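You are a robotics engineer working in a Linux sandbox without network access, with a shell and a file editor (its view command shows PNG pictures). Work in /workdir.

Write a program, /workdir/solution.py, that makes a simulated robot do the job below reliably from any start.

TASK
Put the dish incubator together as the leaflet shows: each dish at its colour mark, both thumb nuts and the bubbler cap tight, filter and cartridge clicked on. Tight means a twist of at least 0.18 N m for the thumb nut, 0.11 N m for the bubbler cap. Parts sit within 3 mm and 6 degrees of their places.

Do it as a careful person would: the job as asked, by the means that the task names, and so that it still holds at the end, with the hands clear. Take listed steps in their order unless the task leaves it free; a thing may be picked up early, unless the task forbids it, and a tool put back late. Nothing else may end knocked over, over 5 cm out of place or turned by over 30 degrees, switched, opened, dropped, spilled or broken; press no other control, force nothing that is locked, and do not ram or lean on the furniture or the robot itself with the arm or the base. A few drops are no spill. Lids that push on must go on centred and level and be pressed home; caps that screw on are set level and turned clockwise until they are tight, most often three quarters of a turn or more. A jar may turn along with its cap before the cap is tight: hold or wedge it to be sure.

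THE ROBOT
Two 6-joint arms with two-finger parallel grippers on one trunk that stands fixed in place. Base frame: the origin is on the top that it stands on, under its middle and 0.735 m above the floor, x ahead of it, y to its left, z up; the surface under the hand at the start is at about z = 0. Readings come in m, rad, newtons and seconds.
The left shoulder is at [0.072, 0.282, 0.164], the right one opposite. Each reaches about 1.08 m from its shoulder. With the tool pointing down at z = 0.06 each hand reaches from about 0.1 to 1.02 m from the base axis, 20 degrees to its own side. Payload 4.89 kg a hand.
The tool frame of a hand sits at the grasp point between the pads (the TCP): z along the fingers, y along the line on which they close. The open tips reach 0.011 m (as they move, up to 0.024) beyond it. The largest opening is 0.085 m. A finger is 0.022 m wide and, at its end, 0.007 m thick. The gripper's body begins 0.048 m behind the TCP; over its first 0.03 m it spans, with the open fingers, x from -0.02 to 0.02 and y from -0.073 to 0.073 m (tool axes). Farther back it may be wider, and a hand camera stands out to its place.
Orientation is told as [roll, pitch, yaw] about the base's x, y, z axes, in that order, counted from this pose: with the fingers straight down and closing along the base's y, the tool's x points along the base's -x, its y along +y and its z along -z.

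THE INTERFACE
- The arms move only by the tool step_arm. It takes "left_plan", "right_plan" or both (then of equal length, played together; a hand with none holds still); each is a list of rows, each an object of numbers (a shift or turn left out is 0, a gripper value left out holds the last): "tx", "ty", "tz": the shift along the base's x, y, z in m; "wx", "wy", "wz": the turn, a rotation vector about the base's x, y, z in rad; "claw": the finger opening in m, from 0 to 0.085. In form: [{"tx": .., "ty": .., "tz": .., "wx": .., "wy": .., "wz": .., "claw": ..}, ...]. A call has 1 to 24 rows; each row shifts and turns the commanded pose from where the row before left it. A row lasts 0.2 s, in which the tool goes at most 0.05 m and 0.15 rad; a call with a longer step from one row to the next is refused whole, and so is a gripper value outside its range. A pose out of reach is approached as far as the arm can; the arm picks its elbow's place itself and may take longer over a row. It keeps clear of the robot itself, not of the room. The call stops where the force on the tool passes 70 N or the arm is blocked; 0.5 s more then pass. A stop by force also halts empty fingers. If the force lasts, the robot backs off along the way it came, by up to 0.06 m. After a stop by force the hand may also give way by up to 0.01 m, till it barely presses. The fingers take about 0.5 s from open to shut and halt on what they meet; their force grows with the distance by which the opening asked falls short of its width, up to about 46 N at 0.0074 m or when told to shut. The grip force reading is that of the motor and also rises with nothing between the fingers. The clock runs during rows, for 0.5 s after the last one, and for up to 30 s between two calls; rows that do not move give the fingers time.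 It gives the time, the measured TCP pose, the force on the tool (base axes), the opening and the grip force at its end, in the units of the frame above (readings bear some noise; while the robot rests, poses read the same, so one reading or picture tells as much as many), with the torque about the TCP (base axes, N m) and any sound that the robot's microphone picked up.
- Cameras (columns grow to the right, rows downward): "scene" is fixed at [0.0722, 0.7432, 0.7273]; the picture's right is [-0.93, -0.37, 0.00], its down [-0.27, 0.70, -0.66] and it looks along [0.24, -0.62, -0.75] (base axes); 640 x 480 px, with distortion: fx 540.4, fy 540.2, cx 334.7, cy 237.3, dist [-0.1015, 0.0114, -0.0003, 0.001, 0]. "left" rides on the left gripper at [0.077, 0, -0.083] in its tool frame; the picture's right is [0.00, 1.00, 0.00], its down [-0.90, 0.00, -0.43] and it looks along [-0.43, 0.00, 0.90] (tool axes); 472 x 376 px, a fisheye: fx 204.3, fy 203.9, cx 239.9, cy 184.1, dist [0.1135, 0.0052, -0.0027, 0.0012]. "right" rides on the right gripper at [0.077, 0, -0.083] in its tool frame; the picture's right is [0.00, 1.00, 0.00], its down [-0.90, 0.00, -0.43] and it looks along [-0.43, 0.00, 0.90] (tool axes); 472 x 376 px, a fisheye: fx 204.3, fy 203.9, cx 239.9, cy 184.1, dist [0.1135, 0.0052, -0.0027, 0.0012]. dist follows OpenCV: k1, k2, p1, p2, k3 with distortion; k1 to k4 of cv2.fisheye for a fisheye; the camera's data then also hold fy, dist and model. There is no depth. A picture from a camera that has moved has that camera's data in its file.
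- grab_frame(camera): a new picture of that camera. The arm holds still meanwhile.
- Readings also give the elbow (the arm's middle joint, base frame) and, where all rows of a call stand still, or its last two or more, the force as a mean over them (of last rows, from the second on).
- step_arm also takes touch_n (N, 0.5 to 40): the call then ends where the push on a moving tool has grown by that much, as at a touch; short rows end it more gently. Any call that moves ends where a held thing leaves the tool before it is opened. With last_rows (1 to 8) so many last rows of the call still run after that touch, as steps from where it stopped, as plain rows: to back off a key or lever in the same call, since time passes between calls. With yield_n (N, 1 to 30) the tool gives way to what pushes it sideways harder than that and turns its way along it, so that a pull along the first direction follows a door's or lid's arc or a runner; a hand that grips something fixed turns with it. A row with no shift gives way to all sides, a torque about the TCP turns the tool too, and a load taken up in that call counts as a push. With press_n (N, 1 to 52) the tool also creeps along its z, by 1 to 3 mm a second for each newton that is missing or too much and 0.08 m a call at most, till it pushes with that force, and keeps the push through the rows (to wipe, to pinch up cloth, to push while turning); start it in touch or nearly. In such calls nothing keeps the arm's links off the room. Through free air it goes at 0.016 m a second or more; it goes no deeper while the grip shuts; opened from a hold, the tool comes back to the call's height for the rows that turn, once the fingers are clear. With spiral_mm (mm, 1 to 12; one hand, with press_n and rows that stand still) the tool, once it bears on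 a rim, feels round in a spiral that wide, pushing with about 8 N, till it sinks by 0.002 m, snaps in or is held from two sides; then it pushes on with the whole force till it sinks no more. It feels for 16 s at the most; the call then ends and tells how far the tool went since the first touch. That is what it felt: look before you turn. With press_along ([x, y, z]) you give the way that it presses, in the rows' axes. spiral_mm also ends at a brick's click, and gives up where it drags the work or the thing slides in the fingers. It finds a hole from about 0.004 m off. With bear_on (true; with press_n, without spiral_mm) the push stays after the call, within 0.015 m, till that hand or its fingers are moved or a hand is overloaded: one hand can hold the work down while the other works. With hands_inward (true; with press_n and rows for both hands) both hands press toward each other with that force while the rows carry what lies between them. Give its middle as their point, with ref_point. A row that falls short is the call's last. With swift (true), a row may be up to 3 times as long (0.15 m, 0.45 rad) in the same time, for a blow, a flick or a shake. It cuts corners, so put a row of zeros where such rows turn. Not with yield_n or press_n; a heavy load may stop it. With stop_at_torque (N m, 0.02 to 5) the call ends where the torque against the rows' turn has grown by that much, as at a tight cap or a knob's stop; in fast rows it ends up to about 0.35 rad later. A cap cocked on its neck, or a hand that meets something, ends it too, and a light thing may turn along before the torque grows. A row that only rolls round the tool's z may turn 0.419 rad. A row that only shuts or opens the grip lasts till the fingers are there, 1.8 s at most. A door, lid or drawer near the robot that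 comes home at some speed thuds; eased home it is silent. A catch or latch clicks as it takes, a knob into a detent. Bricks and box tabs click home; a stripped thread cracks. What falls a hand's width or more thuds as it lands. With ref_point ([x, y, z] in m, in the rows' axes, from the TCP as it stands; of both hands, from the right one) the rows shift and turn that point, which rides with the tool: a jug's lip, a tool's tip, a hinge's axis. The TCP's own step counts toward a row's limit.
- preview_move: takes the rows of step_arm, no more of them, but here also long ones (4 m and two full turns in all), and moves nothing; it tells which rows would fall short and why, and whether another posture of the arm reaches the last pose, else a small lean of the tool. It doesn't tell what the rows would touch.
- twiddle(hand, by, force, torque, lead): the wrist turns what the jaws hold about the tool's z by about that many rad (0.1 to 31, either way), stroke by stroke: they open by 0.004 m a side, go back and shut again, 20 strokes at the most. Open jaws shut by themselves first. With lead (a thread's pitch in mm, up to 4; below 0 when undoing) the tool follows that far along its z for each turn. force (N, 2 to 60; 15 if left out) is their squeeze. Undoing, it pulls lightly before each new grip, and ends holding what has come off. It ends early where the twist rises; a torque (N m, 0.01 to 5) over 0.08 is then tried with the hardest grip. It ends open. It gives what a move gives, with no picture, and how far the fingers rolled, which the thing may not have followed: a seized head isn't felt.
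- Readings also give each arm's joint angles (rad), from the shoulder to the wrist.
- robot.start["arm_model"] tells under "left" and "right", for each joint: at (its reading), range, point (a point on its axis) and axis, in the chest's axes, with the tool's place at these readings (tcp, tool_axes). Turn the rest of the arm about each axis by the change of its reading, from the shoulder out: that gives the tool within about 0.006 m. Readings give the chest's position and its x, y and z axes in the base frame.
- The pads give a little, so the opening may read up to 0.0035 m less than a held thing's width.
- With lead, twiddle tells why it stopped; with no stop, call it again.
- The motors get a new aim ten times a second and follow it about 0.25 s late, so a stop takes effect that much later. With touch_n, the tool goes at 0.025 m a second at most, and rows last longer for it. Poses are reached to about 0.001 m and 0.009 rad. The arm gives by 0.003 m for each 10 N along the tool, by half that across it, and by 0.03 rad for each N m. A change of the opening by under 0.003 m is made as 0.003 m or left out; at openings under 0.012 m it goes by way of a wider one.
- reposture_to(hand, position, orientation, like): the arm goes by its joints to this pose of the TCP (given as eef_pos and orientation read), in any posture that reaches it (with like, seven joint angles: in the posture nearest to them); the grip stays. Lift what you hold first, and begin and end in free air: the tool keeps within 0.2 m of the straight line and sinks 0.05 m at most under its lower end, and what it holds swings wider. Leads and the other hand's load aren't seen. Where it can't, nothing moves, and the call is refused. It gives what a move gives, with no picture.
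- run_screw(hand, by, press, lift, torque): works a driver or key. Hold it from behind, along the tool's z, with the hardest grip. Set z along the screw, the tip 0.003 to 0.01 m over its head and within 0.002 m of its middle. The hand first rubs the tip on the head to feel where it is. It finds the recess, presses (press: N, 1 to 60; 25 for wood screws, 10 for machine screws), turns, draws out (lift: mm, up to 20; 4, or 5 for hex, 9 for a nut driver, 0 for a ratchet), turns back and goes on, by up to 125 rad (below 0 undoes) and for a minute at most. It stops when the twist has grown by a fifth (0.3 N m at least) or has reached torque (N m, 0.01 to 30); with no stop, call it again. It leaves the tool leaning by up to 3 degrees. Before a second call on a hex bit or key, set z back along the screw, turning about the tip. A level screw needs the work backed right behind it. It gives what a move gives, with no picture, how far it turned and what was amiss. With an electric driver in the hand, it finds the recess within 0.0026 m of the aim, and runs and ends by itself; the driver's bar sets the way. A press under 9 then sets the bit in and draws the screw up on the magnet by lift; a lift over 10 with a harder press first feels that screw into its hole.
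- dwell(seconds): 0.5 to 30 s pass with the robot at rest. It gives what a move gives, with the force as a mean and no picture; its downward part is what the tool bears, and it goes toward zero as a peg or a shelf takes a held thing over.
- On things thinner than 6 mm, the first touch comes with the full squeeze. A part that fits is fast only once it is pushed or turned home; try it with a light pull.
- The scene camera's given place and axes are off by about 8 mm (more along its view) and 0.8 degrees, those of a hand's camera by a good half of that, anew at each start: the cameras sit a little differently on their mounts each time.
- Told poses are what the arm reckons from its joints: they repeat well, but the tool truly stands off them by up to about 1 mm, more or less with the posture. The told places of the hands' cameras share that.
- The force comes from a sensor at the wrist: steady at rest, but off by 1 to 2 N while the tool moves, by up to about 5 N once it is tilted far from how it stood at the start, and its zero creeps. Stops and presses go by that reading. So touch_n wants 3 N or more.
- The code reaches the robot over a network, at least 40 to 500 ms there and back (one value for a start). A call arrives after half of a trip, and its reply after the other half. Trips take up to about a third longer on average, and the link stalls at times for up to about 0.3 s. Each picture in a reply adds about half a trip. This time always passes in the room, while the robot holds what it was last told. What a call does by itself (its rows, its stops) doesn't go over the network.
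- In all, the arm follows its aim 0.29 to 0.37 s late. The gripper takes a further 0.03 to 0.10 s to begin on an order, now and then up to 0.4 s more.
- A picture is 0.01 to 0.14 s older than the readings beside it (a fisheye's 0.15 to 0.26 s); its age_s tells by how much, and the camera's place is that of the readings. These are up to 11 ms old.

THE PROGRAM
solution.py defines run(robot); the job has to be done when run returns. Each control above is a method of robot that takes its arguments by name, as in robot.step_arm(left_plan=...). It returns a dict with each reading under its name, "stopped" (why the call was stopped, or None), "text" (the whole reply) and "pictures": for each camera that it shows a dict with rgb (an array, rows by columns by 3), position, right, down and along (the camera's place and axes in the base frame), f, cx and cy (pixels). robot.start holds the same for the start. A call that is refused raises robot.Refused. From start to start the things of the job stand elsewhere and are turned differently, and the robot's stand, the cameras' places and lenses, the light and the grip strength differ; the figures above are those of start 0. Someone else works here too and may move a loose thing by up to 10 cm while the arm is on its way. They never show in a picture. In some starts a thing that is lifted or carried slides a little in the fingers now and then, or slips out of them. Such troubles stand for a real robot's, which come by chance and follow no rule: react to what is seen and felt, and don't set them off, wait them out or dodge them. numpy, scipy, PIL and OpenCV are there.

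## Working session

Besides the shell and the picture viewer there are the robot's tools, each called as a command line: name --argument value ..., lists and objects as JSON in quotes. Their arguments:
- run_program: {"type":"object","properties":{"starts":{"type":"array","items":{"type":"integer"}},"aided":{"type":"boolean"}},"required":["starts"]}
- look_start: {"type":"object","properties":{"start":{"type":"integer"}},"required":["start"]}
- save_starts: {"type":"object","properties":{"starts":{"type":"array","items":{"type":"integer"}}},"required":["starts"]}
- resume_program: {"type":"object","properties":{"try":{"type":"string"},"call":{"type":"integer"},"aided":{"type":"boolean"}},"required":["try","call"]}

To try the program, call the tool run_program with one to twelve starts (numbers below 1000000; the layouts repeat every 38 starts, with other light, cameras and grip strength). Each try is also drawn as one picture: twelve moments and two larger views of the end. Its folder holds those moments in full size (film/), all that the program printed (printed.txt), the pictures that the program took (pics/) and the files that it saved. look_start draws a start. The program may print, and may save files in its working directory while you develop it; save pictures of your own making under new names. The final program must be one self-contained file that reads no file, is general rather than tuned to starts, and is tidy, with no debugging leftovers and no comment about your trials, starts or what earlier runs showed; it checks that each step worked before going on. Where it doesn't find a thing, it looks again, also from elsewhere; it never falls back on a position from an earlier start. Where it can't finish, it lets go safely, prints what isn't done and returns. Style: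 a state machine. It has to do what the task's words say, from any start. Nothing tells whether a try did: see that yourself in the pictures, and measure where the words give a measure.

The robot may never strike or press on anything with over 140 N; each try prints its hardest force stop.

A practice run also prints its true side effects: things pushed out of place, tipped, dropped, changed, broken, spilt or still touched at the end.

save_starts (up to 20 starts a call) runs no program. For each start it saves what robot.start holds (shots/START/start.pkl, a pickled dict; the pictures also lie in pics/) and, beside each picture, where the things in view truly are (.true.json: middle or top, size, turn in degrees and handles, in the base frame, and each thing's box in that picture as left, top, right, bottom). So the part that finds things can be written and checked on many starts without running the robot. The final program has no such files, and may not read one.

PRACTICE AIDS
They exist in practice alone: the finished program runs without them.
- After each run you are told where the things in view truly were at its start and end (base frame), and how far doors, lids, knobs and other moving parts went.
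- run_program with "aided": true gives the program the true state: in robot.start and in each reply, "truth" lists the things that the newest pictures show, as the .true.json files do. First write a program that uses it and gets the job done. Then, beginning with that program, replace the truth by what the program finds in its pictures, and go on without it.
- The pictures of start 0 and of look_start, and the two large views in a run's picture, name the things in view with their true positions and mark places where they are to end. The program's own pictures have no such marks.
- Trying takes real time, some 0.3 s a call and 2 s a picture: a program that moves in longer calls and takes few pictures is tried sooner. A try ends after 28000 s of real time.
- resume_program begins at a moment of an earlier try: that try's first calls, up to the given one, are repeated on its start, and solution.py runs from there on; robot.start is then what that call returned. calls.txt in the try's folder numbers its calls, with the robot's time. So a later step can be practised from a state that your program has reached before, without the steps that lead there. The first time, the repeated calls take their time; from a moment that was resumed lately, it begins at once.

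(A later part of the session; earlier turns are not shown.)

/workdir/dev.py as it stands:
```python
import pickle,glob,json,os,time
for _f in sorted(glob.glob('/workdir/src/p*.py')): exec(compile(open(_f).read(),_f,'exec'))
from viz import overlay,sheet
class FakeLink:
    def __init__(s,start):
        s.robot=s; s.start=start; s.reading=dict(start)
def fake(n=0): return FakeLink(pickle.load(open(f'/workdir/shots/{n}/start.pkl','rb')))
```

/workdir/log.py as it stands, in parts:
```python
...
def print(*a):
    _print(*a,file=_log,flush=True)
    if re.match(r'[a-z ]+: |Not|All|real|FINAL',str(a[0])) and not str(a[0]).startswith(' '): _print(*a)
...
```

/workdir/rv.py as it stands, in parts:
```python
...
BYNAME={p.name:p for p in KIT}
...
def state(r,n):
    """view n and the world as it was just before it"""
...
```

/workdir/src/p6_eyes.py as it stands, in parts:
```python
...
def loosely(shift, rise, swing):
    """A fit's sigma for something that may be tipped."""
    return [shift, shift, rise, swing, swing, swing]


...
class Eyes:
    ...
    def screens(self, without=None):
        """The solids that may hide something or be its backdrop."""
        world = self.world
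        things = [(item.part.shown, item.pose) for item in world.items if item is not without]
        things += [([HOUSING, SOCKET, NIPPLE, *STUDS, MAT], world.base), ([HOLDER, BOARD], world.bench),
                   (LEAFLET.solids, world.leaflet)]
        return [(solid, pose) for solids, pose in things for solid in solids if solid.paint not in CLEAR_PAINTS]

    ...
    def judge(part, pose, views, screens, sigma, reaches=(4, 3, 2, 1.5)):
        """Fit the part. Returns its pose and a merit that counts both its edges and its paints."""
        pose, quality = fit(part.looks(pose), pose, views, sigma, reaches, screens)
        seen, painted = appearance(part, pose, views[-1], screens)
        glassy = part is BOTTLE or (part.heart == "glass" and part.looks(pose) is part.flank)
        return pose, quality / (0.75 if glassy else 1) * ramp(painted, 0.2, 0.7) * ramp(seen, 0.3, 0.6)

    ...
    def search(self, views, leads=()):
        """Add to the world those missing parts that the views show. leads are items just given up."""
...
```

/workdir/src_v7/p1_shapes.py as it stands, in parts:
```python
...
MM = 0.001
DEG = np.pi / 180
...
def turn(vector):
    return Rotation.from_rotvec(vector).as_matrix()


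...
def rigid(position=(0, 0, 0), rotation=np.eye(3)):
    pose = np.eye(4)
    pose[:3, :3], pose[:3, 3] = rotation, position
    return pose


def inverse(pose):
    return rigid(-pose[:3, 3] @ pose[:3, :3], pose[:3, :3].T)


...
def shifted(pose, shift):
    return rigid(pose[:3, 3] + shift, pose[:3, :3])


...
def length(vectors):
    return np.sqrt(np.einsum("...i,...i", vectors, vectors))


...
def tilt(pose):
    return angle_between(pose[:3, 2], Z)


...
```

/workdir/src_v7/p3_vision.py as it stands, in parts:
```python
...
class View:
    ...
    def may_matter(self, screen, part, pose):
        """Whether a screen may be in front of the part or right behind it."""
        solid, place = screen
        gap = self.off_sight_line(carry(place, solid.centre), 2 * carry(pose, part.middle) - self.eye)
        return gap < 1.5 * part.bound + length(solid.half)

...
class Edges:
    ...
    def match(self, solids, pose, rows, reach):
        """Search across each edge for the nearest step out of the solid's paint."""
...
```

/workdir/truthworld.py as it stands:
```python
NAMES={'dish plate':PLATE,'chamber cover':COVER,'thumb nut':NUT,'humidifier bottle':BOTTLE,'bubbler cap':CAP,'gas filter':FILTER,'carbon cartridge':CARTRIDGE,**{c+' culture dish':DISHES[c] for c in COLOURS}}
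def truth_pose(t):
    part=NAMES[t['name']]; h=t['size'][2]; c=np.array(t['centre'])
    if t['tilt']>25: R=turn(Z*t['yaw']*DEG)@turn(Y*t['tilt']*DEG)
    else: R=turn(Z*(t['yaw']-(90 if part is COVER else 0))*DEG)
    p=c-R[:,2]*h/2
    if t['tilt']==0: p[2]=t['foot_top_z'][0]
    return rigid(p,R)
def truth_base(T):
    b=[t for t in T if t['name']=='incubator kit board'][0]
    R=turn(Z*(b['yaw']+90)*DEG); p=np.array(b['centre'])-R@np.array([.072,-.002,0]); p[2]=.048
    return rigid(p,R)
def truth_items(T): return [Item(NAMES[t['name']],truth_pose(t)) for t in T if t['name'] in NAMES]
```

run_program --starts '[181,184,187,190,191,192,193,194,195,196,197,198]' --aided true

```text
start 181: the program ran to its end; ended at 1529 s after 696 calls; force stops 0; side effects: none; picture: runs/046_start181/film.png
truly, at the start (base frame, m): dish plate middle [0.268, 0.182, 0.015], turned 96.0 degrees; dish plate middle [0.194, 0.345, 0.015], turned -29.0 degrees; blue culture dish middle [0.188, -0.262, 0.015], turned -89.0 degrees; red culture dish middle [0.252, -0.196, 0.015], turned -89.0 degrees; green culture dish middle [0.253, -0.261, 0.015], turned -89.0 degrees; yellow culture dish middle [0.187, -0.197, 0.015], turned -89.0 degrees; chamber cover middle [0.396, 0.323, 0.037], turned 78.0 degrees; humidifier bottle middle [0.386, 0.143, 0.042], turned -155.0 degrees; thumb nut middle [0.201, -0.331, 0.016], turned 18.0 degrees; thumb nut middle [0.253, -0.368, 0.015], turned -9.0 degrees; bubbler cap middle [0.372, -0.353, 0.025], turned 133.0 degrees; gas filter middle [0.321, -0.261, 0.024], turned -89.0 degrees; carbon cartridge middle [0.401, -0.227, 0.021], turned 128.0 degrees; incubator leaflet middle [0.56, -0.003, 0.133], turned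 -89.0 degrees; incubator kit board middle [0.29, -0.006, 0.023], turned -89.0 degrees
truly, at the end (base frame, m): dish plate middle [0.217, 0.088, 0.055], turned -90.0 degrees; dish plate middle [0.217, 0.002, 0.055], turned 90.0 degrees; blue culture dish middle [0.243, 0.088, 0.064], turned -8.0 degrees; red culture dish middle [0.243, 0.002, 0.064], turned -95.0 degrees; green culture dish middle [0.191, 0.088, 0.064], turned -60.0 degrees; yellow culture dish middle [0.191, 0.002, 0.064], turned -49.0 degrees; chamber cover middle [0.216, 0.047, 0.077], turned -90.0 degrees; humidifier bottle middle [0.248, -0.095, 0.082], turned -179.0 degrees; thumb nut middle [0.173, 0.045, 0.093], turned 136.0 degrees; thumb nut middle [0.261, 0.046, 0.093], turned -37.0 degrees; bubbler cap middle [0.248, -0.095, 0.099], turned -148.0 degrees; gas filter middle [0.248, -0.095, 0.137], turned -32.0 degrees; carbon cartridge middle [0.179, -0.105, 0.077], turned 134.0 degrees
dish plate: the left hand met something on its way down
dish plate: the left hand met something on its way down
dish plate: the left hand met something on its way down
dish plate: the left hand met something on its way down
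dish plate: the left hand met something on its way down
dish plate: the left hand met something on its way down
yellow dish: the fingers did not close on it
All done.
real 4024 s, calls 696, pictures 85

start 184: the program ran to its end; ended at 1273 s after 482 calls; force stops 0; side effects: none; picture: runs/046_start184/film.png
truly, at the start (base frame, m): dish plate middle [0.158, 0.038, 0.013], turned -15.0 degrees; dish plate middle [0.192, 0.165, 0.015], turned -29.0 degrees; blue culture dish middle [0.197, -0.468, 0.015], turned 102.0 degrees; red culture dish middle [0.259, -0.397, 0.015], turned -93.0 degrees; green culture dish middle [0.256, -0.462, 0.015], turned -93.0 degrees; yellow culture dish middle [0.194, -0.394, 0.015], turned -93.0 degrees; chamber cover middle [0.389, 0.038, 0.037], turned -93.0 degrees; humidifier bottle middle [0.095, -0.559, 0.018], turned 156.0 degrees; thumb nut middle [0.188, -0.526, 0.015], turned -93.0 degrees; thumb nut middle [0.305, -0.525, 0.015], turned -25.0 degrees; bubbler cap middle [0.349, -0.585, 0.025], turned 128.0 degrees; gas filter middle [0.324, -0.465, 0.024], turned -93.0 degrees; carbon cartridge middle [0.418, -0.512, 0.021], turned 32.0 degrees; incubator leaflet middle [0.578, -0.245, 0.133], turned -92.0 degrees; incubator kit board middle [0.308, -0.209, 0.023], turned -93.0 degrees
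truly, at the end (base frame, m): dish plate middle [0.235, -0.197, 0.055], turned -92.0 degrees; dish plate middle [0.238, -0.112, 0.055], turned -92.0 degrees; blue culture dish middle [0.264, -0.112, 0.064], turned 178.0 degrees; red culture dish middle [0.26, -0.198, 0.064], turned -18.0 degrees; green culture dish middle [0.213, -0.111, 0.064], turned -54.0 degrees; yellow culture dish middle [0.209, -0.196, 0.064], turned -120.0 degrees; chamber cover middle [0.237, -0.154, 0.077], turned -92.0 degrees; humidifier bottle middle [0.262, -0.298, 0.082], turned -2.0 degrees; thumb nut middle [0.281, -0.156, 0.093], turned -105.0 degrees; thumb nut middle [0.193, -0.152, 0.093], turned 23.0 degrees; bubbler cap middle [0.262, -0.298, 0.099], turned -26.0 degrees; gas filter middle [0.262, -0.298, 0.137], turned -63.0 degrees; carbon cartridge middle [0.191, -0.303, 0.077], turned 118.0 degrees
yellow dish: the fingers did not close on it
All done.
real 3557 s, calls 482, pictures 71

start 187: the program ran to its end; ended at 1133 s after 418 calls; force stops 0; side effects: none; picture: runs/046_start187/film.png
truly, at the start (base frame, m): dish plate middle [0.405, 0.068, 0.015], turned 132.0 degrees; dish plate middle [0.22, 0.228, 0.015], turned -144.0 degrees; blue culture dish middle [0.241, -0.29, 0.015], turned -84.0 degrees; red culture dish middle [0.299, -0.219, 0.015], turned -84.0 degrees; green culture dish middle [0.317, -0.324, 0.015], turned -132.0 degrees; yellow culture dish middle [0.234, -0.226, 0.015], turned -84.0 degrees; chamber cover middle [0.366, 0.229, 0.037], turned -84.0 degrees; humidifier bottle middle [0.557, -0.327, 0.018], turned -73.0 degrees; thumb nut middle [0.249, -0.401, 0.015], turned -179.0 degrees; thumb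 nut middle [0.339, -0.382, 0.015], turned 94.0 degrees; bubbler cap middle [0.411, -0.339, 0.043], turned -84.0 degrees; gas filter middle [0.378, -0.293, 0.024], turned 77.0 degrees; carbon cartridge middle [0.482, -0.239, 0.021], turned -107.0 degrees; incubator leaflet middle [0.589, 0.0, 0.133], turned -84.0 degrees; incubator kit board middle [0.32, -0.026, 0.023], turned -84.0 degrees; incubator base middle [0.249, -0.033, 0.055], turned -84.0 degrees
truly, at the end (base frame, m): dish plate middle [0.248, -0.025, 0.055], turned 95.0 degrees; dish plate middle [0.24, 0.061, 0.055], turned 95.0 degrees; blue culture dish middle [0.266, 0.064, 0.064], turned -64.0 degrees; red culture dish middle [0.274, -0.022, 0.064], turned 0.0 degrees; green culture dish middle [0.215, 0.058, 0.064], turned -167.0 degrees; yellow culture dish middle [0.223, -0.027, 0.064], turned 178.0 degrees; chamber cover middle [0.243, 0.018, 0.077], turned -84.0 degrees; humidifier bottle middle [0.288, -0.12, 0.082], turned 6.0 degrees; thumb nut middle [0.287, 0.022, 0.093], turned 175.0 degrees; thumb nut middle [0.2, 0.014, 0.093], turned 117.0 degrees; bubbler cap middle [0.288, -0.12, 0.099], turned -39.0 degrees; gas filter middle [0.288, -0.12, 0.137], turned -178.0 degrees; carbon cartridge middle [0.219, -0.135, 0.077], turned 105.0 degrees
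All done.
real 3192 s, calls 418, pictures 64

start 190: the program ran to its end; ended at 1534 s after 548 calls; force stops 0; side effects: none; picture: runs/046_start190/film.png
truly, at the start (base frame, m): dish plate middle [0.219, 0.294, 0.015], turned 157.0 degrees; dish plate middle [0.256, 0.41, 0.015], turned 101.0 degrees; blue culture dish middle [0.263, -0.174, 0.015], turned -86.0 degrees; red culture dish middle [0.323, -0.105, 0.015], turned -86.0 degrees; green culture dish middle [0.327, -0.169, 0.015], turned -86.0 degrees; yellow culture dish middle [0.258, -0.109, 0.015], turned -86.0 degrees; chamber cover middle [0.4, 0.342, 0.037], turned -86.0 degrees; humidifier bottle middle [0.405, 0.18, 0.042], turned 88.0 degrees; thumb nut middle [0.268, -0.241, 0.015], turned -86.0 degrees; thumb nut middle [0.313, -0.256, 0.015], turned 166.0 degrees; bubbler cap middle [0.454, -0.237, 0.025], turned 28.0 degrees; gas filter middle [0.382, -0.18, 0.024], turned -95.0 degrees; carbon cartridge middle [0.514, -0.15, 0.021], turned 64.0 degrees; incubator leaflet middle [0.618, 0.108, 0.133], turned -86.0 degrees; incubator kit board middle [0.349, 0.088, 0.023], turned -86.0 degrees; incubator base middle [0.277, 0.083, 0.055], turned -86.0 degrees
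truly, at the end (base frame, m): dish plate middle [0.277, 0.092, 0.055], turned 95.0 degrees; dish plate middle [0.27, 0.177, 0.055], turned -85.0 degrees; blue culture dish middle [0.296, 0.18, 0.064], turned -65.0 degrees; red culture dish middle [0.303, 0.094, 0.064], turned -80.0 degrees; green culture dish middle [0.245, 0.176, 0.064], turned -63.0 degrees; yellow culture dish middle [0.252, 0.089, 0.064], turned 164.0 degrees; chamber cover middle [0.273, 0.134, 0.077], turned 95.0 degrees; humidifier bottle middle [0.314, -0.005, 0.082], turned 4.0 degrees; thumb nut middle [0.229, 0.131, 0.093], turned -76.0 degrees; thumb nut middle [0.317, 0.137, 0.093], turned 165.0 degrees; bubbler cap middle [0.314, -0.005, 0.099], turned -29.0 degrees; gas filter middle [0.314, -0.005, 0.137], turned -115.0 degrees; carbon cartridge middle [0.059, 0.017, 0.013], turned 20.0 degrees
dish plate: the right hand did not get where it was sent: stopped in row 4 (right hand): the held thing left the tool; the commanded pose is now the measured one
red dish: the fingers did not close on it
cartridge: it does not sit right
cartridge: it is no longer where it was seen
cartridge: it is no longer where it was seen
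cartridge: it is no longer where it was seen
cartridge: it is no longer where it was seen
cartridge: it is no longer where it was seen
cartridge: it is no longer where it was seen
Not done: cartridge
real 3983 s, calls 548, pictures 96

start 191: the program ran to its end; ended at 1237 s after 432 calls; force stops 0; side effects: none; picture: runs/046_start191/film.png
truly, at the start (base frame, m): dish plate middle [0.237, 0.087, 0.015], turned 99.0 degrees; dish plate middle [0.182, 0.2, 0.015], turned -171.0 degrees; blue culture dish middle [0.272, -0.387, 0.015], turned -81.0 degrees; red culture dish middle [0.344, -0.307, 0.015], turned 102.0 degrees; green culture dish middle [0.354, -0.412, 0.015], turned 92.0 degrees; yellow culture dish middle [0.262, -0.322, 0.015], turned -81.0 degrees; chamber cover middle [0.365, 0.14, 0.037], turned -81.0 degrees; humidifier bottle middle [0.371, -0.046, 0.042], turned -11.0 degrees; thumb nut middle [0.283, -0.453, 0.015], turned -81.0 degrees; thumb nut middle [0.372, -0.46, 0.015], turned -163.0 degrees; bubbler cap middle [0.506, -0.555, 0.017], turned 103.0 degrees; gas filter middle [0.417, -0.367, 0.024], turned 42.0 degrees; carbon cartridge middle [0.586, -0.318, 0.013], turned -128.0 degrees; incubator leaflet middle [0.601, -0.076, 0.133], turned -81.0 degrees; incubator kit board middle [0.335, -0.118, 0.023], turned -81.0 degrees
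truly, at the end (base frame, m): dish plate middle [0.248, -0.036, 0.055], turned 99.0 degrees; dish plate middle [0.262, -0.121, 0.055], turned 100.0 degrees; blue culture dish middle [0.273, -0.031, 0.064], turned 101.0 degrees; red culture dish middle [0.288, -0.116, 0.064], turned -149.0 degrees; green culture dish middle [0.223, -0.039, 0.064], turned -137.0 degrees; yellow culture dish middle [0.237, -0.126, 0.064], turned -31.0 degrees; chamber cover middle [0.256, -0.078, 0.077], turned -81.0 degrees; humidifier bottle middle [0.309, -0.213, 0.082], turned 9.0 degrees; thumb nut middle [0.299, -0.071, 0.093], turned -68.0 degrees; thumb nut middle [0.212, -0.086, 0.093], turned -124.0 degrees; bubbler cap middle [0.309, -0.213, 0.099], turned 142.0 degrees; gas filter middle [0.309, -0.213, 0.137], turned 84.0 degrees; carbon cartridge middle [0.241, -0.233, 0.077], turned -137.0 degrees
blue dish: the fingers did not close on it
All done.
real 3354 s, calls 432, pictures 67

start 192: the program ran to its end; ended at 1191 s after 420 calls; force stops 0; side effects: none; picture: runs/046_start192/film.png
truly, at the start (base frame, m): dish plate middle [0.41, 0.122, 0.015], turned 99.0 degrees; dish plate middle [0.262, 0.384, 0.015], turned 43.0 degrees; blue culture dish middle [0.222, -0.224, 0.015], turned -90.0 degrees; red culture dish middle [0.288, -0.159, 0.015], turned -90.0 degrees; green culture dish middle [0.287, -0.224, 0.015], turned -90.0 degrees; yellow culture dish middle [0.223, -0.159, 0.015], turned -90.0 degrees; chamber cover middle [0.424, 0.373, 0.037], turned 107.0 degrees; humidifier bottle middle [0.431, -0.062, 0.042], turned -37.0 degrees; thumb nut middle [0.205, -0.273, 0.015], turned 88.0 degrees; thumb nut middle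 [0.301, -0.301, 0.015], turned 35.0 degrees; bubbler cap middle [0.39, -0.318, 0.025], turned -56.0 degrees; gas filter middle [0.355, -0.225, 0.024], turned -90.0 degrees; carbon cartridge middle [0.451, -0.203, 0.021], turned -87.0 degrees; incubator leaflet middle [0.599, 0.028, 0.133], turned -90.0 degrees; incubator kit board middle [0.329, 0.03, 0.023], turned -90.0 degrees; incubator base middle [0.257, 0.031, 0.055], turned -90.0 degrees
truly, at the end (base frame, m): dish plate middle [0.256, 0.04, 0.055], turned 90.0 degrees; dish plate middle [0.257, 0.126, 0.055], turned 90.0 degrees; blue culture dish middle [0.282, 0.126, 0.064], turned -51.0 degrees; red culture dish middle [0.282, 0.04, 0.064], turned -95.0 degrees; green culture dish middle [0.231, 0.126, 0.064], turned -71.0 degrees; yellow culture dish middle [0.229, 0.04, 0.064], turned 171.0 degrees; chamber cover middle [0.257, 0.083, 0.077], turned 90.0 degrees; humidifier bottle middle [0.287, -0.058, 0.082], turned -90.0 degrees; thumb nut middle [0.3, 0.083, 0.093], turned 86.0 degrees; thumb nut middle [0.212, 0.083, 0.093], turned 83.0 degrees; bubbler cap middle [0.287, -0.058, 0.099], turned -62.0 degrees; gas filter middle [0.287, -0.058, 0.137], turned -84.0 degrees; carbon cartridge middle [0.216, -0.067, 0.077], turned -59.0 degrees
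All done.
real 3309 s, calls 420, pictures 64

start 193: the program ran to its end; ended at 1267 s after 485 calls; force stops 0; side effects: none; picture: runs/046_start193/film.png
truly, at the start (base frame, m): dish plate middle [0.204, 0.154, 0.015], turned -75.0 degrees; dish plate middle [0.181, 0.285, 0.015], turned -94.0 degrees; blue culture dish middle [0.259, -0.317, 0.015], turned 69.0 degrees; red culture dish middle [0.373, -0.216, 0.015], turned 127.0 degrees; green culture dish middle [0.335, -0.288, 0.015], turned -78.0 degrees; yellow culture dish middle [0.287, -0.237, 0.015], turned 122.0 degrees; chamber cover middle [0.336, 0.229, 0.037], turned -78.0 degrees; humidifier bottle middle [0.362, 0.061, 0.042], turned -132.0 degrees; thumb nut middle [0.276, -0.402, 0.015], turned -72.0 degrees; thumb nut middle [0.372, -0.371, 0.015], turned 159.0 degrees; bubbler cap middle [0.503, -0.338, 0.025], turned 113.0 degrees; gas filter middle [0.414, -0.305, 0.024], turned 93.0 degrees; carbon cartridge middle [0.477, -0.229, 0.021], turned -79.0 degrees; incubator leaflet middle [0.584, 0.027, 0.133], turned -78.0 degrees; incubator kit board middle [0.32, -0.03, 0.023], turned -78.0 degrees; incubator base middle [0.25, -0.046, 0.055], turned -78.0 degrees
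truly, at the end (base frame, m): dish plate middle [0.229, 0.048, 0.055], turned -77.0 degrees; dish plate middle [0.248, -0.036, 0.055], turned 103.0 degrees; blue culture dish middle [0.255, 0.053, 0.064], turned 107.0 degrees; red culture dish middle [0.273, -0.03, 0.064], turned 155.0 degrees; green culture dish middle [0.204, 0.043, 0.064], turned -22.0 degrees; yellow culture dish middle [0.223, -0.042, 0.064], turned 32.0 degrees; chamber cover middle [0.239, 0.005, 0.077], turned -77.0 degrees; humidifier bottle middle [0.298, -0.126, 0.082], turned -167.0 degrees; thumb nut middle [0.281, 0.015, 0.093], turned -112.0 degrees; thumb nut middle [0.195, -0.004, 0.093], turned -162.0 degrees; bubbler cap middle [0.298, -0.126, 0.099], turned 138.0 degrees; gas filter middle [0.298, -0.126, 0.137], turned 161.0 degrees; carbon cartridge middle [0.232, -0.15, 0.077], turned 174.0 degrees
red dish: the fingers did not close on it
All done.
real 3872 s, calls 485, pictures 69

start 194: the program ran to its end; ended at 1154 s after 436 calls; force stops 0; side effects: none; picture: runs/046_start194/film.png
truly, at the start (base frame, m): dish plate middle [0.267, 0.214, 0.015], turned -87.0 degrees; dish plate middle [0.204, 0.305, 0.015], turned 70.0 degrees; blue culture dish middle [0.233, -0.246, 0.015], turned -90.0 degrees; red culture dish middle [0.328, -0.176, 0.015], turned -15.0 degrees; green culture dish middle [0.298, -0.246, 0.015], turned -90.0 degrees; yellow culture dish middle [0.263, -0.177, 0.015], turned -92.0 degrees; chamber cover middle [0.436, 0.269, 0.037], turned -91.0 degrees; humidifier bottle middle [0.416, -0.138, 0.042], turned 36.0 degrees; thumb nut middle [0.22, -0.325, 0.015], turned -41.0 degrees; thumb nut middle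 [0.289, -0.367, 0.015], turned -152.0 degrees; bubbler cap middle [0.351, -0.305, 0.025], turned -177.0 degrees; gas filter middle [0.426, -0.202, 0.024], turned 63.0 degrees; carbon cartridge middle [0.467, -0.287, 0.021], turned 125.0 degrees; incubator leaflet middle [0.61, 0.006, 0.133], turned -90.0 degrees; incubator kit board middle [0.34, 0.009, 0.023], turned -90.0 degrees; incubator base middle [0.268, 0.009, 0.055], turned -90.0 degrees
truly, at the end (base frame, m): dish plate middle [0.268, 0.104, 0.055], turned -90.0 degrees; dish plate middle [0.268, 0.018, 0.055], turned -91.0 degrees; blue culture dish middle [0.294, 0.104, 0.064], turned -81.0 degrees; red culture dish middle [0.294, 0.018, 0.064], turned 84.0 degrees; green culture dish middle [0.242, 0.104, 0.064], turned -35.0 degrees; yellow culture dish middle [0.243, 0.019, 0.064], turned 157.0 degrees; chamber cover middle [0.269, 0.062, 0.077], turned -90.0 degrees; humidifier bottle middle [0.297, -0.08, 0.082], turned 0.0 degrees; thumb nut middle [0.312, 0.061, 0.093], turned 43.0 degrees; thumb nut middle [0.224, 0.062, 0.093], turned -131.0 degrees; bubbler cap middle [0.297, -0.08, 0.099], turned 51.0 degrees; gas filter middle [0.297, -0.08, 0.137], turned 83.0 degrees; carbon cartridge middle [0.227, -0.088, 0.077], turned 98.0 degrees
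All done.
real 3256 s, calls 436, pictures 65

start 195: the program ran to its end; ended at 1241 s after 421 calls; force stops 0; side effects: none; picture: runs/046_start195/film.png
truly, at the start (base frame, m): dish plate middle [0.319, 0.387, 0.013], turned -107.0 degrees; dish plate middle [0.442, 0.121, 0.015], turned -81.0 degrees; blue culture dish middle [0.25, -0.299, 0.015], turned 86.0 degrees; red culture dish middle [0.339, -0.197, 0.015], turned -27.0 degrees; green culture dish middle [0.325, -0.293, 0.015], turned 81.0 degrees; yellow culture dish middle [0.26, -0.197, 0.015], turned -86.0 degrees; chamber cover middle [0.407, 0.253, 0.037], turned -86.0 degrees; humidifier bottle middle [0.476, -0.009, 0.042], turned 130.0 degrees; thumb nut middle [0.255, -0.386, 0.015], turned -140.0 degrees; thumb nut middle [0.303, -0.361, 0.015], turned -110.0 degrees; bubbler cap middle [0.481, -0.298, 0.025], turned -13.0 degrees; gas filter middle [0.395, -0.292, 0.024], turned 170.0 degrees; carbon cartridge middle [0.611, -0.276, 0.013], turned 174.0 degrees; incubator leaflet middle [0.622, 0.015, 0.133], turned -86.0 degrees
truly, at the end (base frame, m): dish plate middle [0.28, 0.004, 0.055], turned -86.0 degrees; dish plate middle [0.274, 0.09, 0.055], turned -86.0 degrees; blue culture dish middle [0.3, 0.092, 0.064], turned 115.0 degrees; red culture dish middle [0.306, 0.006, 0.064], turned -62.0 degrees; green culture dish middle [0.249, 0.089, 0.064], turned 170.0 degrees; yellow culture dish middle [0.255, 0.002, 0.064], turned 167.0 degrees; chamber cover middle [0.278, 0.045, 0.077], turned -86.0 degrees; humidifier bottle middle [0.316, -0.093, 0.082], turned 94.0 degrees; thumb nut middle [0.321, 0.049, 0.093], turned -177.0 degrees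; thumb nut middle [0.233, 0.043, 0.093], turned -96.0 degrees; bubbler cap middle [0.316, -0.093, 0.099], turned 122.0 degrees; gas filter middle [0.316, -0.093, 0.137], turned -110.0 degrees; carbon cartridge middle [0.247, -0.106, 0.077], turned 160.0 degrees
bottle: it lies otherwise than it seemed
All done.
real 3318 s, calls 421, pictures 66

start 196: the program ran to its end; ended at 1237 s after 439 calls; force stops 0; side effects: none; picture: runs/046_start196/film.png
truly, at the start (base frame, m): dish plate middle [0.25, 0.217, 0.015], turned -85.0 degrees; dish plate middle [0.228, 0.375, 0.015], turned -79.0 degrees; blue culture dish middle [0.232, -0.244, 0.015], turned -88.0 degrees; red culture dish middle [0.295, -0.177, 0.015], turned -88.0 degrees; green culture dish middle [0.297, -0.242, 0.015], turned -88.0 degrees; yellow culture dish middle [0.23, -0.179, 0.015], turned -88.0 degrees; chamber cover middle [0.393, 0.265, 0.037], turned -88.0 degrees; humidifier bottle middle [0.348, -0.365, 0.042], turned -1.0 degrees; thumb nut middle [0.234, -0.311, 0.015], turned -88.0 degrees; thumb nut middle [0.286, -0.322, 0.015], turned 104.0 degrees; bubbler cap middle [0.426, -0.346, 0.025], turned 135.0 degrees; gas filter middle [0.446, -0.283, 0.024], turned 25.0 degrees; carbon cartridge middle [0.461, -0.208, 0.021], turned 178.0 degrees; incubator leaflet middle [0.6, 0.021, 0.133], turned -88.0 degrees; incubator kit board middle [0.33, 0.014, 0.023], turned -88.0 degrees
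truly, at the end (base frame, m): dish plate middle [0.254, 0.106, 0.055], turned -88.0 degrees; dish plate middle [0.256, 0.02, 0.055], turned -88.0 degrees; blue culture dish middle [0.28, 0.106, 0.064], turned -74.0 degrees; red culture dish middle [0.282, 0.021, 0.064], turned -95.0 degrees; green culture dish middle [0.228, 0.105, 0.064], turned -68.0 degrees; yellow culture dish middle [0.23, 0.018, 0.064], turned 173.0 degrees; chamber cover middle [0.256, 0.063, 0.077], turned -88.0 degrees; humidifier bottle middle [0.291, -0.077, 0.082], turned 1.0 degrees; thumb nut middle [0.212, 0.062, 0.093], turned 118.0 degrees; thumb nut middle [0.3, 0.065, 0.093], turned 27.0 degrees; bubbler cap middle [0.291, -0.077, 0.099], turned -125.0 degrees; gas filter middle [0.291, -0.077, 0.137], turned 44.0 degrees; carbon cartridge middle [0.221, -0.088, 0.077], turned 124.0 degrees
thumb nut: the left hand did not get where it was sent: stopped in row 6 (left hand): the held thing left the tool; the commanded pose is now the measured one
All done.
real 3435 s, calls 439, pictures 67

start 197: the program ran to its end; ended at 1352 s after 509 calls; force stops 0; side effects: none; picture: runs/046_start197/film.png
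truly, at the start (base frame, m): dish plate middle [0.462, 0.157, 0.015], turned -29.0 degrees; dish plate middle [0.299, 0.461, 0.015], turned 68.0 degrees; blue culture dish middle [0.17, -0.153, 0.015], turned -103.0 degrees; red culture dish middle [0.248, -0.104, 0.015], turned -103.0 degrees; green culture dish middle [0.233, -0.167, 0.015], turned -103.0 degrees; yellow culture dish middle [0.184, -0.09, 0.015], turned -103.0 degrees; chamber cover middle [0.521, 0.361, 0.037], turned 126.0 degrees; humidifier bottle middle [0.286, -0.328, 0.038], turned 149.0 degrees; thumb nut middle [0.178, -0.298, 0.013], turned 171.0 degrees; thumb nut middle [0.261, -0.24, 0.015], turned -80.0 degrees; bubbler cap middle [0.391, -0.253, 0.025], turned 147.0 degrees; gas filter middle [0.3, -0.182, 0.024], turned -103.0 degrees; carbon cartridge middle [0.352, -0.177, 0.021], turned -121.0 degrees; incubator leaflet middle [0.591, 0.013, 0.133], turned -103.0 degrees; incubator kit board middle [0.328, 0.073, 0.023], turned -103.0 degrees; incubator base middle [0.258, 0.088, 0.055], turned -103.0 degrees
truly, at the end (base frame, m): dish plate middle [0.26, 0.097, 0.055], turned -102.0 degrees; dish plate middle [0.278, 0.182, 0.055], turned 78.0 degrees; blue culture dish middle [0.303, 0.176, 0.064], turned -79.0 degrees; red culture dish middle [0.287, 0.092, 0.064], turned -134.0 degrees; green culture dish middle [0.252, 0.187, 0.064], turned -37.0 degrees; yellow culture dish middle [0.235, 0.102, 0.064], turned -64.0 degrees; chamber cover middle [0.269, 0.139, 0.077], turned 78.0 degrees; humidifier bottle middle [0.268, -0.007, 0.082], turned 167.0 degrees; thumb nut middle [0.226, 0.149, 0.093], turned 24.0 degrees; thumb nut middle [0.312, 0.13, 0.093],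 turned -77.0 degrees; bubbler cap middle [0.268, -0.007, 0.099], turned -43.0 degrees; gas filter middle [0.268, -0.007, 0.137], turned -147.0 degrees; carbon cartridge middle [0.197, 0.001, 0.078], turned 129.0 degrees
bottle: it is no longer where it was seen
bottle: neither hand can take it
bottle: it is no longer where it was seen
bottle: it is no longer where it was seen
bottle: it is no longer where it was seen
All done.
real 3670 s, calls 509, pictures 79

start 198: the program ran to its end; ended at 1221 s after 451 calls; force stops 0; side effects: none; picture: runs/046_start198/film.png
truly, at the start (base frame, m): dish plate middle [0.439, 0.031, 0.015], turned 62.0 degrees; dish plate middle [0.28, 0.309, 0.015], turned 31.0 degrees; blue culture dish middle [0.208, -0.171, 0.015], turned -99.0 degrees; red culture dish middle [0.331, -0.113, 0.015], turned -159.0 degrees; green culture dish middle [0.272, -0.181, 0.015], turned -99.0 degrees; yellow culture dish middle [0.218, -0.107, 0.015], turned -99.0 degrees; chamber cover middle [0.55, 0.335, 0.037], turned 167.0 degrees; humidifier bottle middle [0.211, -0.288, 0.042], turned 12.0 degrees; thumb nut middle [0.197, -0.237, 0.015], turned -99.0 degrees; thumb nut middle [0.261, -0.247, 0.015], turned -99.0 degrees; bubbler cap middle [0.406, -0.248, 0.025], turned -9.0 degrees; gas filter middle [0.339, -0.192, 0.024], turned -99.0 degrees; carbon cartridge middle [0.577, -0.264, 0.013], turned -27.0 degrees; incubator leaflet middle [0.618, 0.021, 0.133], turned -99.0 degrees; incubator kit board middle [0.352, 0.064, 0.023], turned -99.0 degrees; incubator base middle [0.281, 0.076, 0.055], turned -99.0 degrees
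truly, at the end (base frame, m): dish plate middle [0.282, 0.084, 0.055], turned 81.0 degrees; dish plate middle [0.295, 0.169, 0.055], turned -99.0 degrees; blue culture dish middle [0.321, 0.166, 0.064], turned -77.0 degrees; red culture dish middle [0.308, 0.08, 0.064], turned -150.0 degrees; green culture dish middle [0.269, 0.173, 0.064], turned -34.0 degrees; yellow culture dish middle [0.256, 0.089, 0.064], turned -56.0 degrees; chamber cover middle [0.289, 0.128, 0.077], turned 81.0 degrees; humidifier bottle middle [0.297, -0.017, 0.082], turned 80.0 degrees; thumb nut middle [0.245, 0.134, 0.093], turned -75.0 degrees; thumb nut middle [0.332, 0.121, 0.093], turned 13.0 degrees; bubbler cap middle [0.297, -0.017, 0.099], turned -168.0 degrees; gas filter middle [0.297, -0.017, 0.137], turned -69.0 degrees; carbon cartridge middle [0.226, -0.014, 0.077], turned -105.0 degrees
All done.
real 3368 s, calls 451, pictures 66
```

```bash
cd /workdir; grep -n "cartridge" runs/046_start190/log.txt | head -3; awk '/^inspect  cartridge|^seek     cartridge/{p=1} p' runs/046_start190/log.txt | cut -c1-200 | head -60
```

```text
164:inspect  cartridge   c432 v67 t1332 r3566 cpu0.6 
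165:plan     cartridge   c436 v68 t1341 r3582 cpu2.7 left lean 20/0 gap 10.0/10.0 aside True
166:approach cartridge   c440 v68 t1349 r3596 cpu0.6 err[ 0.4  0.3 -0.2] tilt 90/90 yaw 0
inspect  cartridge   c432 v67 t1332 r3566 cpu0.6 
plan     cartridge   c436 v68 t1341 r3582 cpu2.7 left lean 20/0 gap 10.0/10.0 aside True
approach cartridge   c440 v68 t1349 r3596 cpu0.6 err[ 0.4  0.3 -0.2] tilt 90/90 yaw 0
grip     cartridge   c443 v69 t1356 r3611 cpu0.0 w 58.1
put_aside cartridge   c449 v69 t1372 r3654 cpu0.1 
inspect  cartridge   c454 v69 t1382 r3674 cpu1.8 
plan     cartridge   c456 v70 t1382 r3678 cpu0.3 right lean 45/45 gap 4.1/10.1 aside False
approach cartridge   c460 v70 t1391 r3689 cpu0.7 err[-0.8 -0.1 -0.2] tilt 90/90 yaw 0
grip     cartridge   c463 v71 t1398 r3702 cpu0.0 w 25.8
deliver  cartridge   c466 v71 t1404 r3717 cpu0.2 hold err[-11.4  -7.7  -1.1] tilt 0/33 yaw 0 base[-0.2  0.1]
     feel True [-0.2  0.1 -3.3] F [ 0.  -0.3  0.9]
     . step_arm ['heard: thud'] z 105.5
seat     cartridge   c472 v72 t1418 r3761 cpu0.0 
     settle cartridge m 0.00 d[-1.6 -1.2 -0. ] a0.0 err[183.7 -37.   69. ] tilt 0/90 yaw 0 base[-0.2 -0. ]
     settle cartridge m 0.00 d[ 0.5 -0.1 -0. ] a0.0 err[185.3 -36.1  69. ] tilt 0/90 yaw 0 base[-0.3 -0.4]
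     settle cartridge m 0.00 d[-0.6  0.6 -0. ] a0.0 err[184.8 -35.8  69. ] tilt 0/90 yaw 0 base[ 0.1 -0.7]
check    cartridge   c483 v72 t1437 r3793 cpu0.6 
cartridge: it does not sit right
recover  cartridge   c483 v75 t1437 r3793 cpu0.0 
inspect  cartridge   c486 v75 t1441 r3800 cpu1.4 
cartridge: it is no longer where it was seen
recover  cartridge   c486 v76 t1441 r3800 cpu0.0 
seek     cartridge   c507 v76 t1475 r3870 cpu9.7 
inspect  cartridge   c510 v83 t1481 r3881 cpu1.1 
cartridge: it is no longer where it was seen
recover  cartridge   c510 v84 t1481 r3881 cpu0.0 
seek     cartridge   c516 v84 t1489 r3895 cpu0.9 
inspect  cartridge   c519 v86 t1492 r3903 cpu1.4 
cartridge: it is no longer where it was seen
recover  cartridge   c519 v87 t1492 r3903 cpu0.0 
seek     cartridge   c525 v87 t1501 r3920 cpu1.6 
inspect  cartridge   c528 v89 t1505 r3929 cpu1.2 
cartridge: it is no longer where it was seen
recover  cartridge   c528 v90 t1505 r3929 cpu0.0 
seek     cartridge   c534 v90 t1513 r3946 cpu1.8 
inspect  cartridge   c537 v92 t1517 r3953 cpu0.7 
cartridge: it is no longer where it was seen
recover  cartridge   c537 v93 t1517 r3953 cpu0.0 
seek     cartridge   c543 v93 t1524 r3967 cpu1.2 
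inspect  cartridge   c546 v95 t1528 r3974 cpu0.8 
cartridge: it is no longer where it was seen
give_up  cartridge   c546 v96 t1528 r3974 cpu0.0 
Not done: cartridge
finish   cartridge   c548 v96 t1534 r3983 cpu0.0 
real 3983 s, calls 548, pictures 96
```

```bash
cd /workdir && head -75 runs/046_start181/log.txt | grep -v preview | cut -c1-200
```

```text
survey   None        c30 v0 t42 r116 cpu13.3 missing ['cartridge'] {'blue': (69, 93), 'red': (69, 7), 'green': (-69, 93), 'yellow': (-69, 7)} cam [array([-0.6, -2.7, -0.5]), array([ 5.4,  0.9, -4.4])]
inspect  dish plate  c35 v10 t62 r150 cpu1.0 
plan     dish plate  c47 v11 t68 r171 cpu1.8 left lean 0/0 gap 3.8/10.0 aside False
approach dish plate  c51 v11 t76 r186 cpu3.8 err[-0.9 -0.5 -0.5] tilt 0/0 yaw 0
     lower stop [ 0.2  0.7 11.3] [-0.7  2.6 -0.3] [-6. -7. -2.]
grip     dish plate  c53 v12 t84 r200 cpu0.0 w 69.3
dish plate: the left hand met something on its way down
recover  dish plate  c54 v12 t86 r204 cpu0.0 
inspect  dish plate  c58 v12 t89 r217 cpu6.3 
plan     dish plate  c70 v13 t100 r241 cpu2.3 left lean 15/15 gap 1.8/9.7 aside False
approach dish plate  c74 v13 t108 r262 cpu8.3 err[-0.5 -0.9 -0.5] tilt 0/0 yaw 0
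     lower stop [0.4 0.8 7.3] [ 0.7  1.9 -0.4] [14. 11. -5.]
grip     dish plate  c76 v14 t121 r284 cpu0.0 w 68.9
dish plate: the left hand met something on its way down
recover  dish plate  c77 v14 t122 r288 cpu0.0 
inspect  dish plate  c81 v14 t127 r306 cpu7.0 
plan     dish plate  c93 v15 t139 r332 cpu1.9 left lean 15/15 gap 1.9/9.7 aside False
approach dish plate  c98 v15 t152 r354 cpu5.0 err[ 0.  -0.2 -0.5] tilt 0/0 yaw 0
     lower stop [ 0.5 -0.5 23.2] [ 0.8 -0.2  1.5] [ 8.  4. -3.]
grip     dish plate  c101 v16 t162 r372 cpu0.0 w 76.3
dish plate: the left hand met something on its way down
recover  dish plate  c102 v16 t163 r376 cpu0.0 
inspect  dish plate  c107 v16 t173 r403 cpu5.8 
plan     dish plate  c109 v17 t173 r415 cpu1.1 left lean 30/30 gap 1.3/2.5 aside False
approach dish plate  c113 v17 t185 r431 cpu5.5 err[-0.6 -1.1 -0.5] tilt 0/0 yaw 0
     lower stop [ 0.2 -0.3 23.2] [ 1.5 -0.5  1.8] [ 8. 14. -8.]
grip     dish plate  c116 v18 t196 r448 cpu0.0 w 76.3
dish plate: the left hand met something on its way down
recover  dish plate  c117 v18 t197 r452 cpu0.0 
inspect  dish plate  c121 v18 t203 r469 cpu5.2 
plan     dish plate  c133 v19 t214 r500 cpu2.4 left lean 30/30 gap 1.3/2.5 aside False
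approach dish plate  c138 v19 t228 r528 cpu5.7 err[-0.2 -0.2 -0.5] tilt 0/0 yaw 0
     lower stop [-0.3  0.  23.2] [ 1.3 -0.8  1.4] [13.  7. -7.]
grip     dish plate  c141 v20 t238 r547 cpu0.0 w 76.3
dish plate: the left hand met something on its way down
recover  dish plate  c142 v20 t240 r551 cpu0.0 
inspect  dish plate  c148 v20 t252 r581 cpu4.6 
plan     dish plate  c160 v21 t263 r612 cpu2.4 left lean 15/15 gap 1.0/9.7 aside False
approach dish plate  c164 v21 t272 r631 cpu4.8 err[-0.4 -1.2 -0.5] tilt 0/0 yaw -0
     lower stop [0.2 0.7 5.2] [ 0.9  3.4 -0.1] [13.  8. -4.]
grip     dish plate  c166 v22 t281 r652 cpu0.0 w 68.9
dish plate: the left hand met something on its way down
recover  dish plate  c168 v22 t284 r658 cpu0.0 
inspect  dish plate  c173 v22 t292 r677 cpu4.1 
```

```bash
cd /workdir && cat rv.py && RAW=1 python3 rv.py 046_start190 70 71 75 83
```

```text
from dev import *
exec(open('/workdir/truthworld.py').read())
np.set_printoptions(precision=1,suppress=True,linewidth=200)
BYNAME={p.name:p for p in KIT}
def rd(r): return glob.glob('/workdir/runs/%s*'%r)[0] if not r.startswith('/') else r
def getview(r,n):
    x=pickle.load(open(rd(r)+'/v%03d.pkl'%n,'rb')); pic=dict(x['pic']); pic['rgb']=cv2.imdecode(pic['rgb'],1)
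    c=Camera(); c.error=x['error']; c.white=x['white']; v=View(pic,c,x['tool'],x['opening'],x['body']); v.x=x; v.n=n; v.truth=x['truth']; v.label=x['label']
    return v
def state(r,n):
    """view n and the world as it was just before it"""
    v=getview(r,n); x=v.x; L=fake(0); w=World([Arm(L,'left'),Arm(L,'right')]); w.base,w.bench,w.leaflet_shift=x['base'],x['bench'],x['shift']
    for a in w.arms: L.reading[a.side+'_eef_pos']=a.rest[:3,3]
    e=Eyes(w); e.marks=x['marks']
    for name,pose,seated,dist,vn in x['items']:
        it=Item(BYNAME[name],pose); it.seated=seated; it.distance=dist
        if vn is not None and dist<NEAR: it.view=getview(r,vn)
        w.items.append(it)
    return v,w,e
def full(v): return np.clip(225*np.maximum(v.image[:,:,::-1],0)**0.8,0,255).astype(np.uint8)[::-1,::-1].copy()
def show(r,ns,cols=3,items=True,out='/workdir/view/a.png'):
    ims=[]
    for n in ns:
        v=getview(r,n); im=cv2.resize(full(v)[::-1,::-1].copy(),None,fx=1.3,fy=1.3,interpolation=cv2.INTER_CUBIC)
        try: its=getview(r,n+1).x['items']
        except Exception: its=v.x['items']
        for name,pose,seated,dist,vn in its if items else []:
            eye=carry(inverse(pose),v.eye)
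            for s in BYNAME[name].shown:
                for p in v.project(carry(pose,s.edges(eye)[::2,:3])):
                    if np.abs(p).max()<2000: cv2.circle(im,tuple(int(c) for c in (p+.5)*1.3),0,(255,0,255),-1)
        im=im[::-1,::-1].copy(); cv2.putText(im,'%d %s %s'%(n,v.label,v.x['part']),(5,20),0,.6,(0,0,255),2); ims.append(im)
    while len(ims)%cols: ims.append(ims[0]*0)
    cv2.imwrite(out,np.vstack([np.hstack(ims[i:i+cols]) for i in range(0,len(ims),cols)]))
def vs(part,pose,T):
    best=None
    for t in T or []:
        if NAMES.get(t['name']) is part:
            d=carry(pose,Z*t['size'][2]/2)-np.array(t['centre'])
            if best is None or length(d)<length(best[0]): best=(d,t)
    if best is None: return '-'
    return 'err%s tilt %d/%d'%(best[0]/MM,round(tilt(pose)/DEG),best[1]['tilt'])
if __name__=='__main__':
    import sys; show(sys.argv[1],[int(a) for a in sys.argv[2:]],cols=min(3,len(sys.argv)-2),items=not os.environ.get('RAW'))
```

View /workdir/view/a.png

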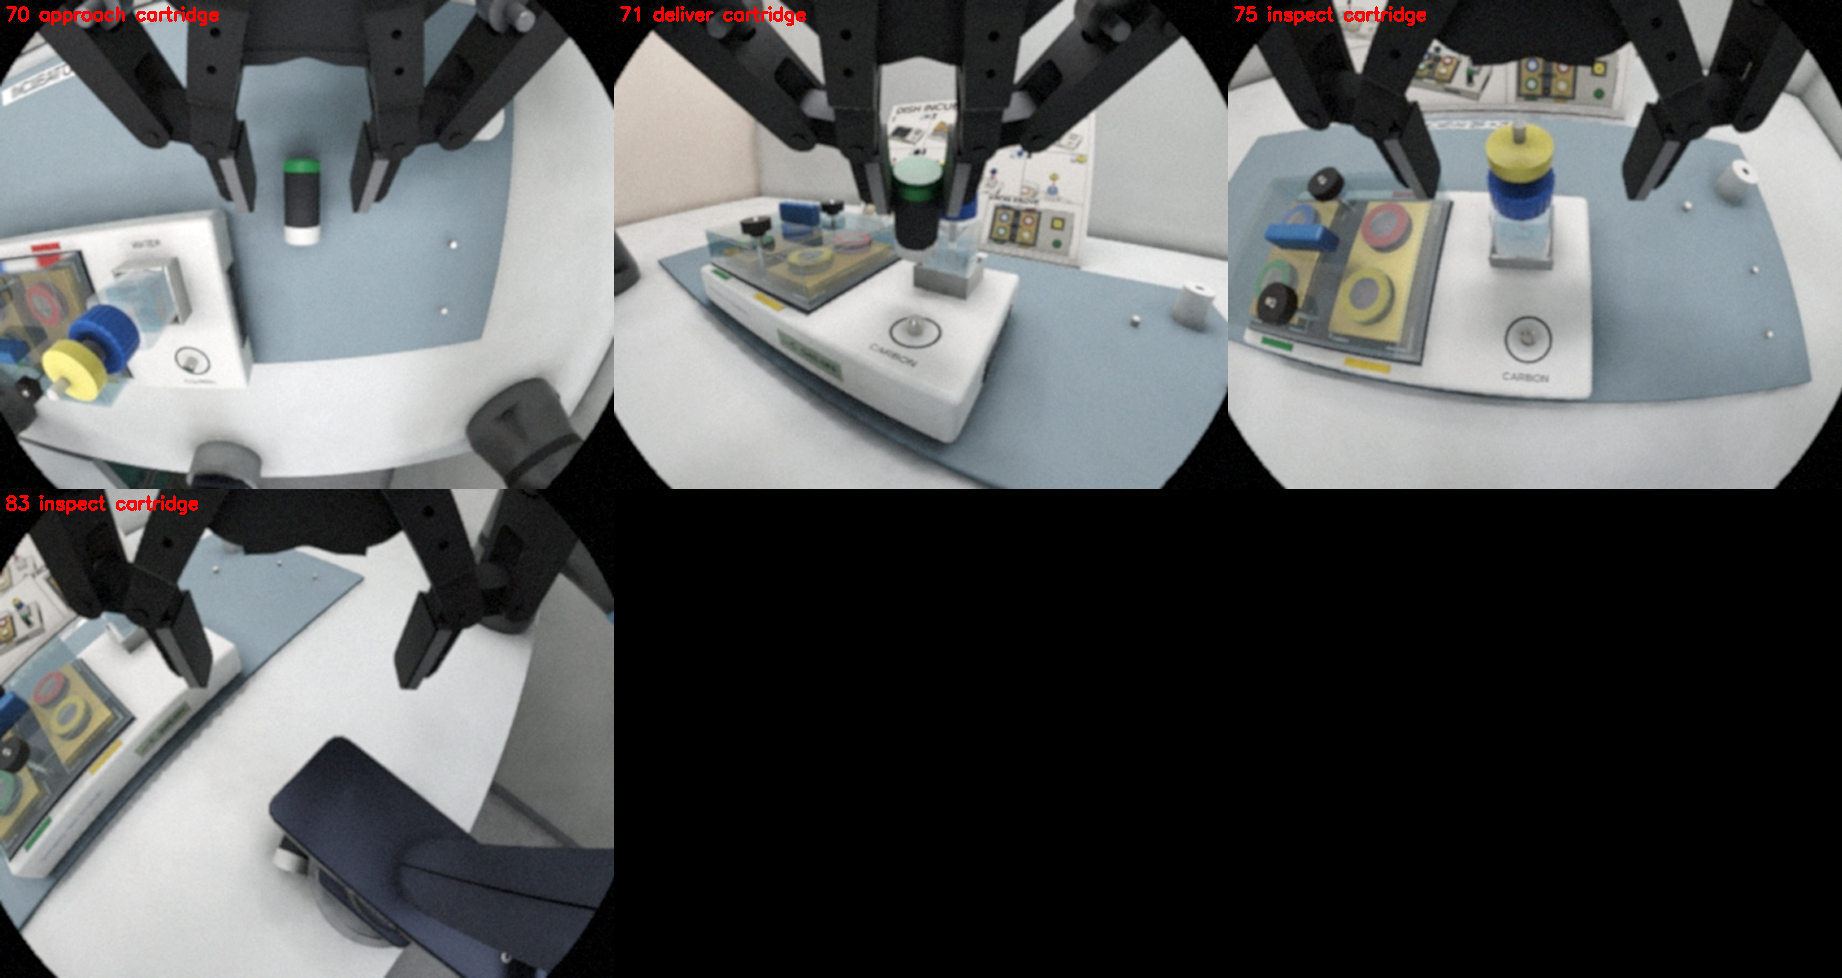

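```bash
cd /workdir && python3 - <<'E'
import re,glob,collections
S=collections.defaultdict(list)
for f in sorted(glob.glob('runs/0[2-4]*/log.txt')):
    lean=''
    for l in open(f):
        if l.startswith('plan'): lean=re.search(r'lean \S+',l) and re.search(r'lean \S+',l).group(0)
        m=re.match(r'deliver\s+(.+?)\s+c\d+ v(\d+).*hold err(\[.*?\]) tilt (\d+)/(\d+)',l)
        if m:
            t=int(m.group(5)); S[m.group(1)].append(t)
            if t>5: print(f[5:18],m.group(1),'v'+m.group(2),m.group(3),t,lean)
import numpy as np
for k,v in S.items(): print(k,len(v),np.percentile(v,[50,90,99]))
E
```

```text
027_start104/ thumb nut v47 [ 0.  -0.5 -1.1] 10 lean 0/0
027_start76/l cover v35 [-1.1  6.2  2.2] 20 lean 0/0
028_start104/ thumb nut v42 [-0.2 -0.6 -2.2] 10 lean 0/0
028_start83/l thumb nut v53 [ 0.1  0.4 -3. ] 105 lean 15/15
030_start138/ cartridge v64 [-23.1  13.  147.4] 90 lean 45/45
030_start148/ dish plate v12 [0.3 0.3 0.5] 28 lean 30/30
032_start108/ cartridge v74 [-93.7 247.5 164.6] 90 lean 30/60
032_start149/ cartridge v70 [-61.   27.8 191.4] 90 lean 45/45
033_start143/ thumb nut v51 [-0.2  0.4 -1.5] 10 lean 15/15
033_start143/ bubbler cap v65 [ 0.5 -0.3 -1.1] 6 lean 45/45
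034_start186/ dish plate v12 [-1.4 -0.1  5.6] 23 lean 30/30
038_start160/ bubbler cap v56 [-87.4 159.7 134.1] 90 lean 45/45
038_start224/ dish plate v17 [4.5 0.1 4.2] 30 lean 30/30
043_start172/ cartridge v65 [-70.9  34.5 153.9] 90 lean 30/60
046_start190/ cartridge v71 [-11.4  -7.7  -1.1] 33 lean 45/45
dish plate 245 [ 0.    1.   14.64]
blue dish 116 [0.   1.   1.85]
red dish 112 [0. 1. 1.]
green dish 114 [0. 1. 1.]
yellow dish 114 [0. 1. 1.]
cover 116 [0.   1.   1.85]
thumb nut 219 [ 1.  1. 10.]
bottle 103 [0. 1. 1.]
bubbler cap 103 [1.   1.   5.94]
gas filter 100 [0. 1. 1.]
cartridge 102 [ 0.  1. 90.]
```

```bash
cd /workdir && cat > t73.py <<'E'
from rv import *
import re,sys,collections
from multiprocessing import Pool
jobs=[]
for f in sorted(glob.glob('runs/0[2-4]*/log.txt')):
    if int(f[5:8])<27: continue
    for l in open(f):
        m=re.match(r'deliver\s+(.+?)\s+c\d+ v(\d+).*hold err(\[.*?\]) tilt (\d+)/(\d+)',l)
        if m: jobs.append((f.split('/')[1],int(m.group(2)),m.group(1),int(m.group(5)),m.group(3)))
def one(j):
    r,n,name,t,err=j
    try: v,w,e=state('/workdir/runs/'+r,n)
    except Exception as x: return None
    if v.label!='deliver': return None
    P=BYNAME[name]; pose=v.tool@v.x['hold']; it=min((i for i in w.items if i.part is P),key=lambda i:length((i.pose-pose)[:3,3]))
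    sc=[s for s in e.screens(it) if v.may_matter(s,P,pose)]; out=[]
    for a in (0,-15,15,-30,30,-45,45):
        piv=rigid((0,0,.012)); g=v.tool@piv@rigid(rotation=turn(a*DEG*Y))@inverse(piv)@v.x['hold']
        p,m=max((e.judge(P,shifted(g,-d*MM*Z),[v],sc,loosely(2*MM,3*MM,3*DEG)) for d in (0,5)),key=lambda x:x[1])
        out.append((m,tilt(p)/DEG))
    return j,out
if __name__=='__main__':
    with Pool(2) as p: R=[x for x in p.map(one,jobs,20) if x]
    pickle.dump(R,open('t73.pkl','wb')); print(len(R))
E
time OMP_NUM_THREADS=1 python3 t73.py
```

```text
1329
real	2m26.541s
user	4m36.355s
sys	0m2.724s
```

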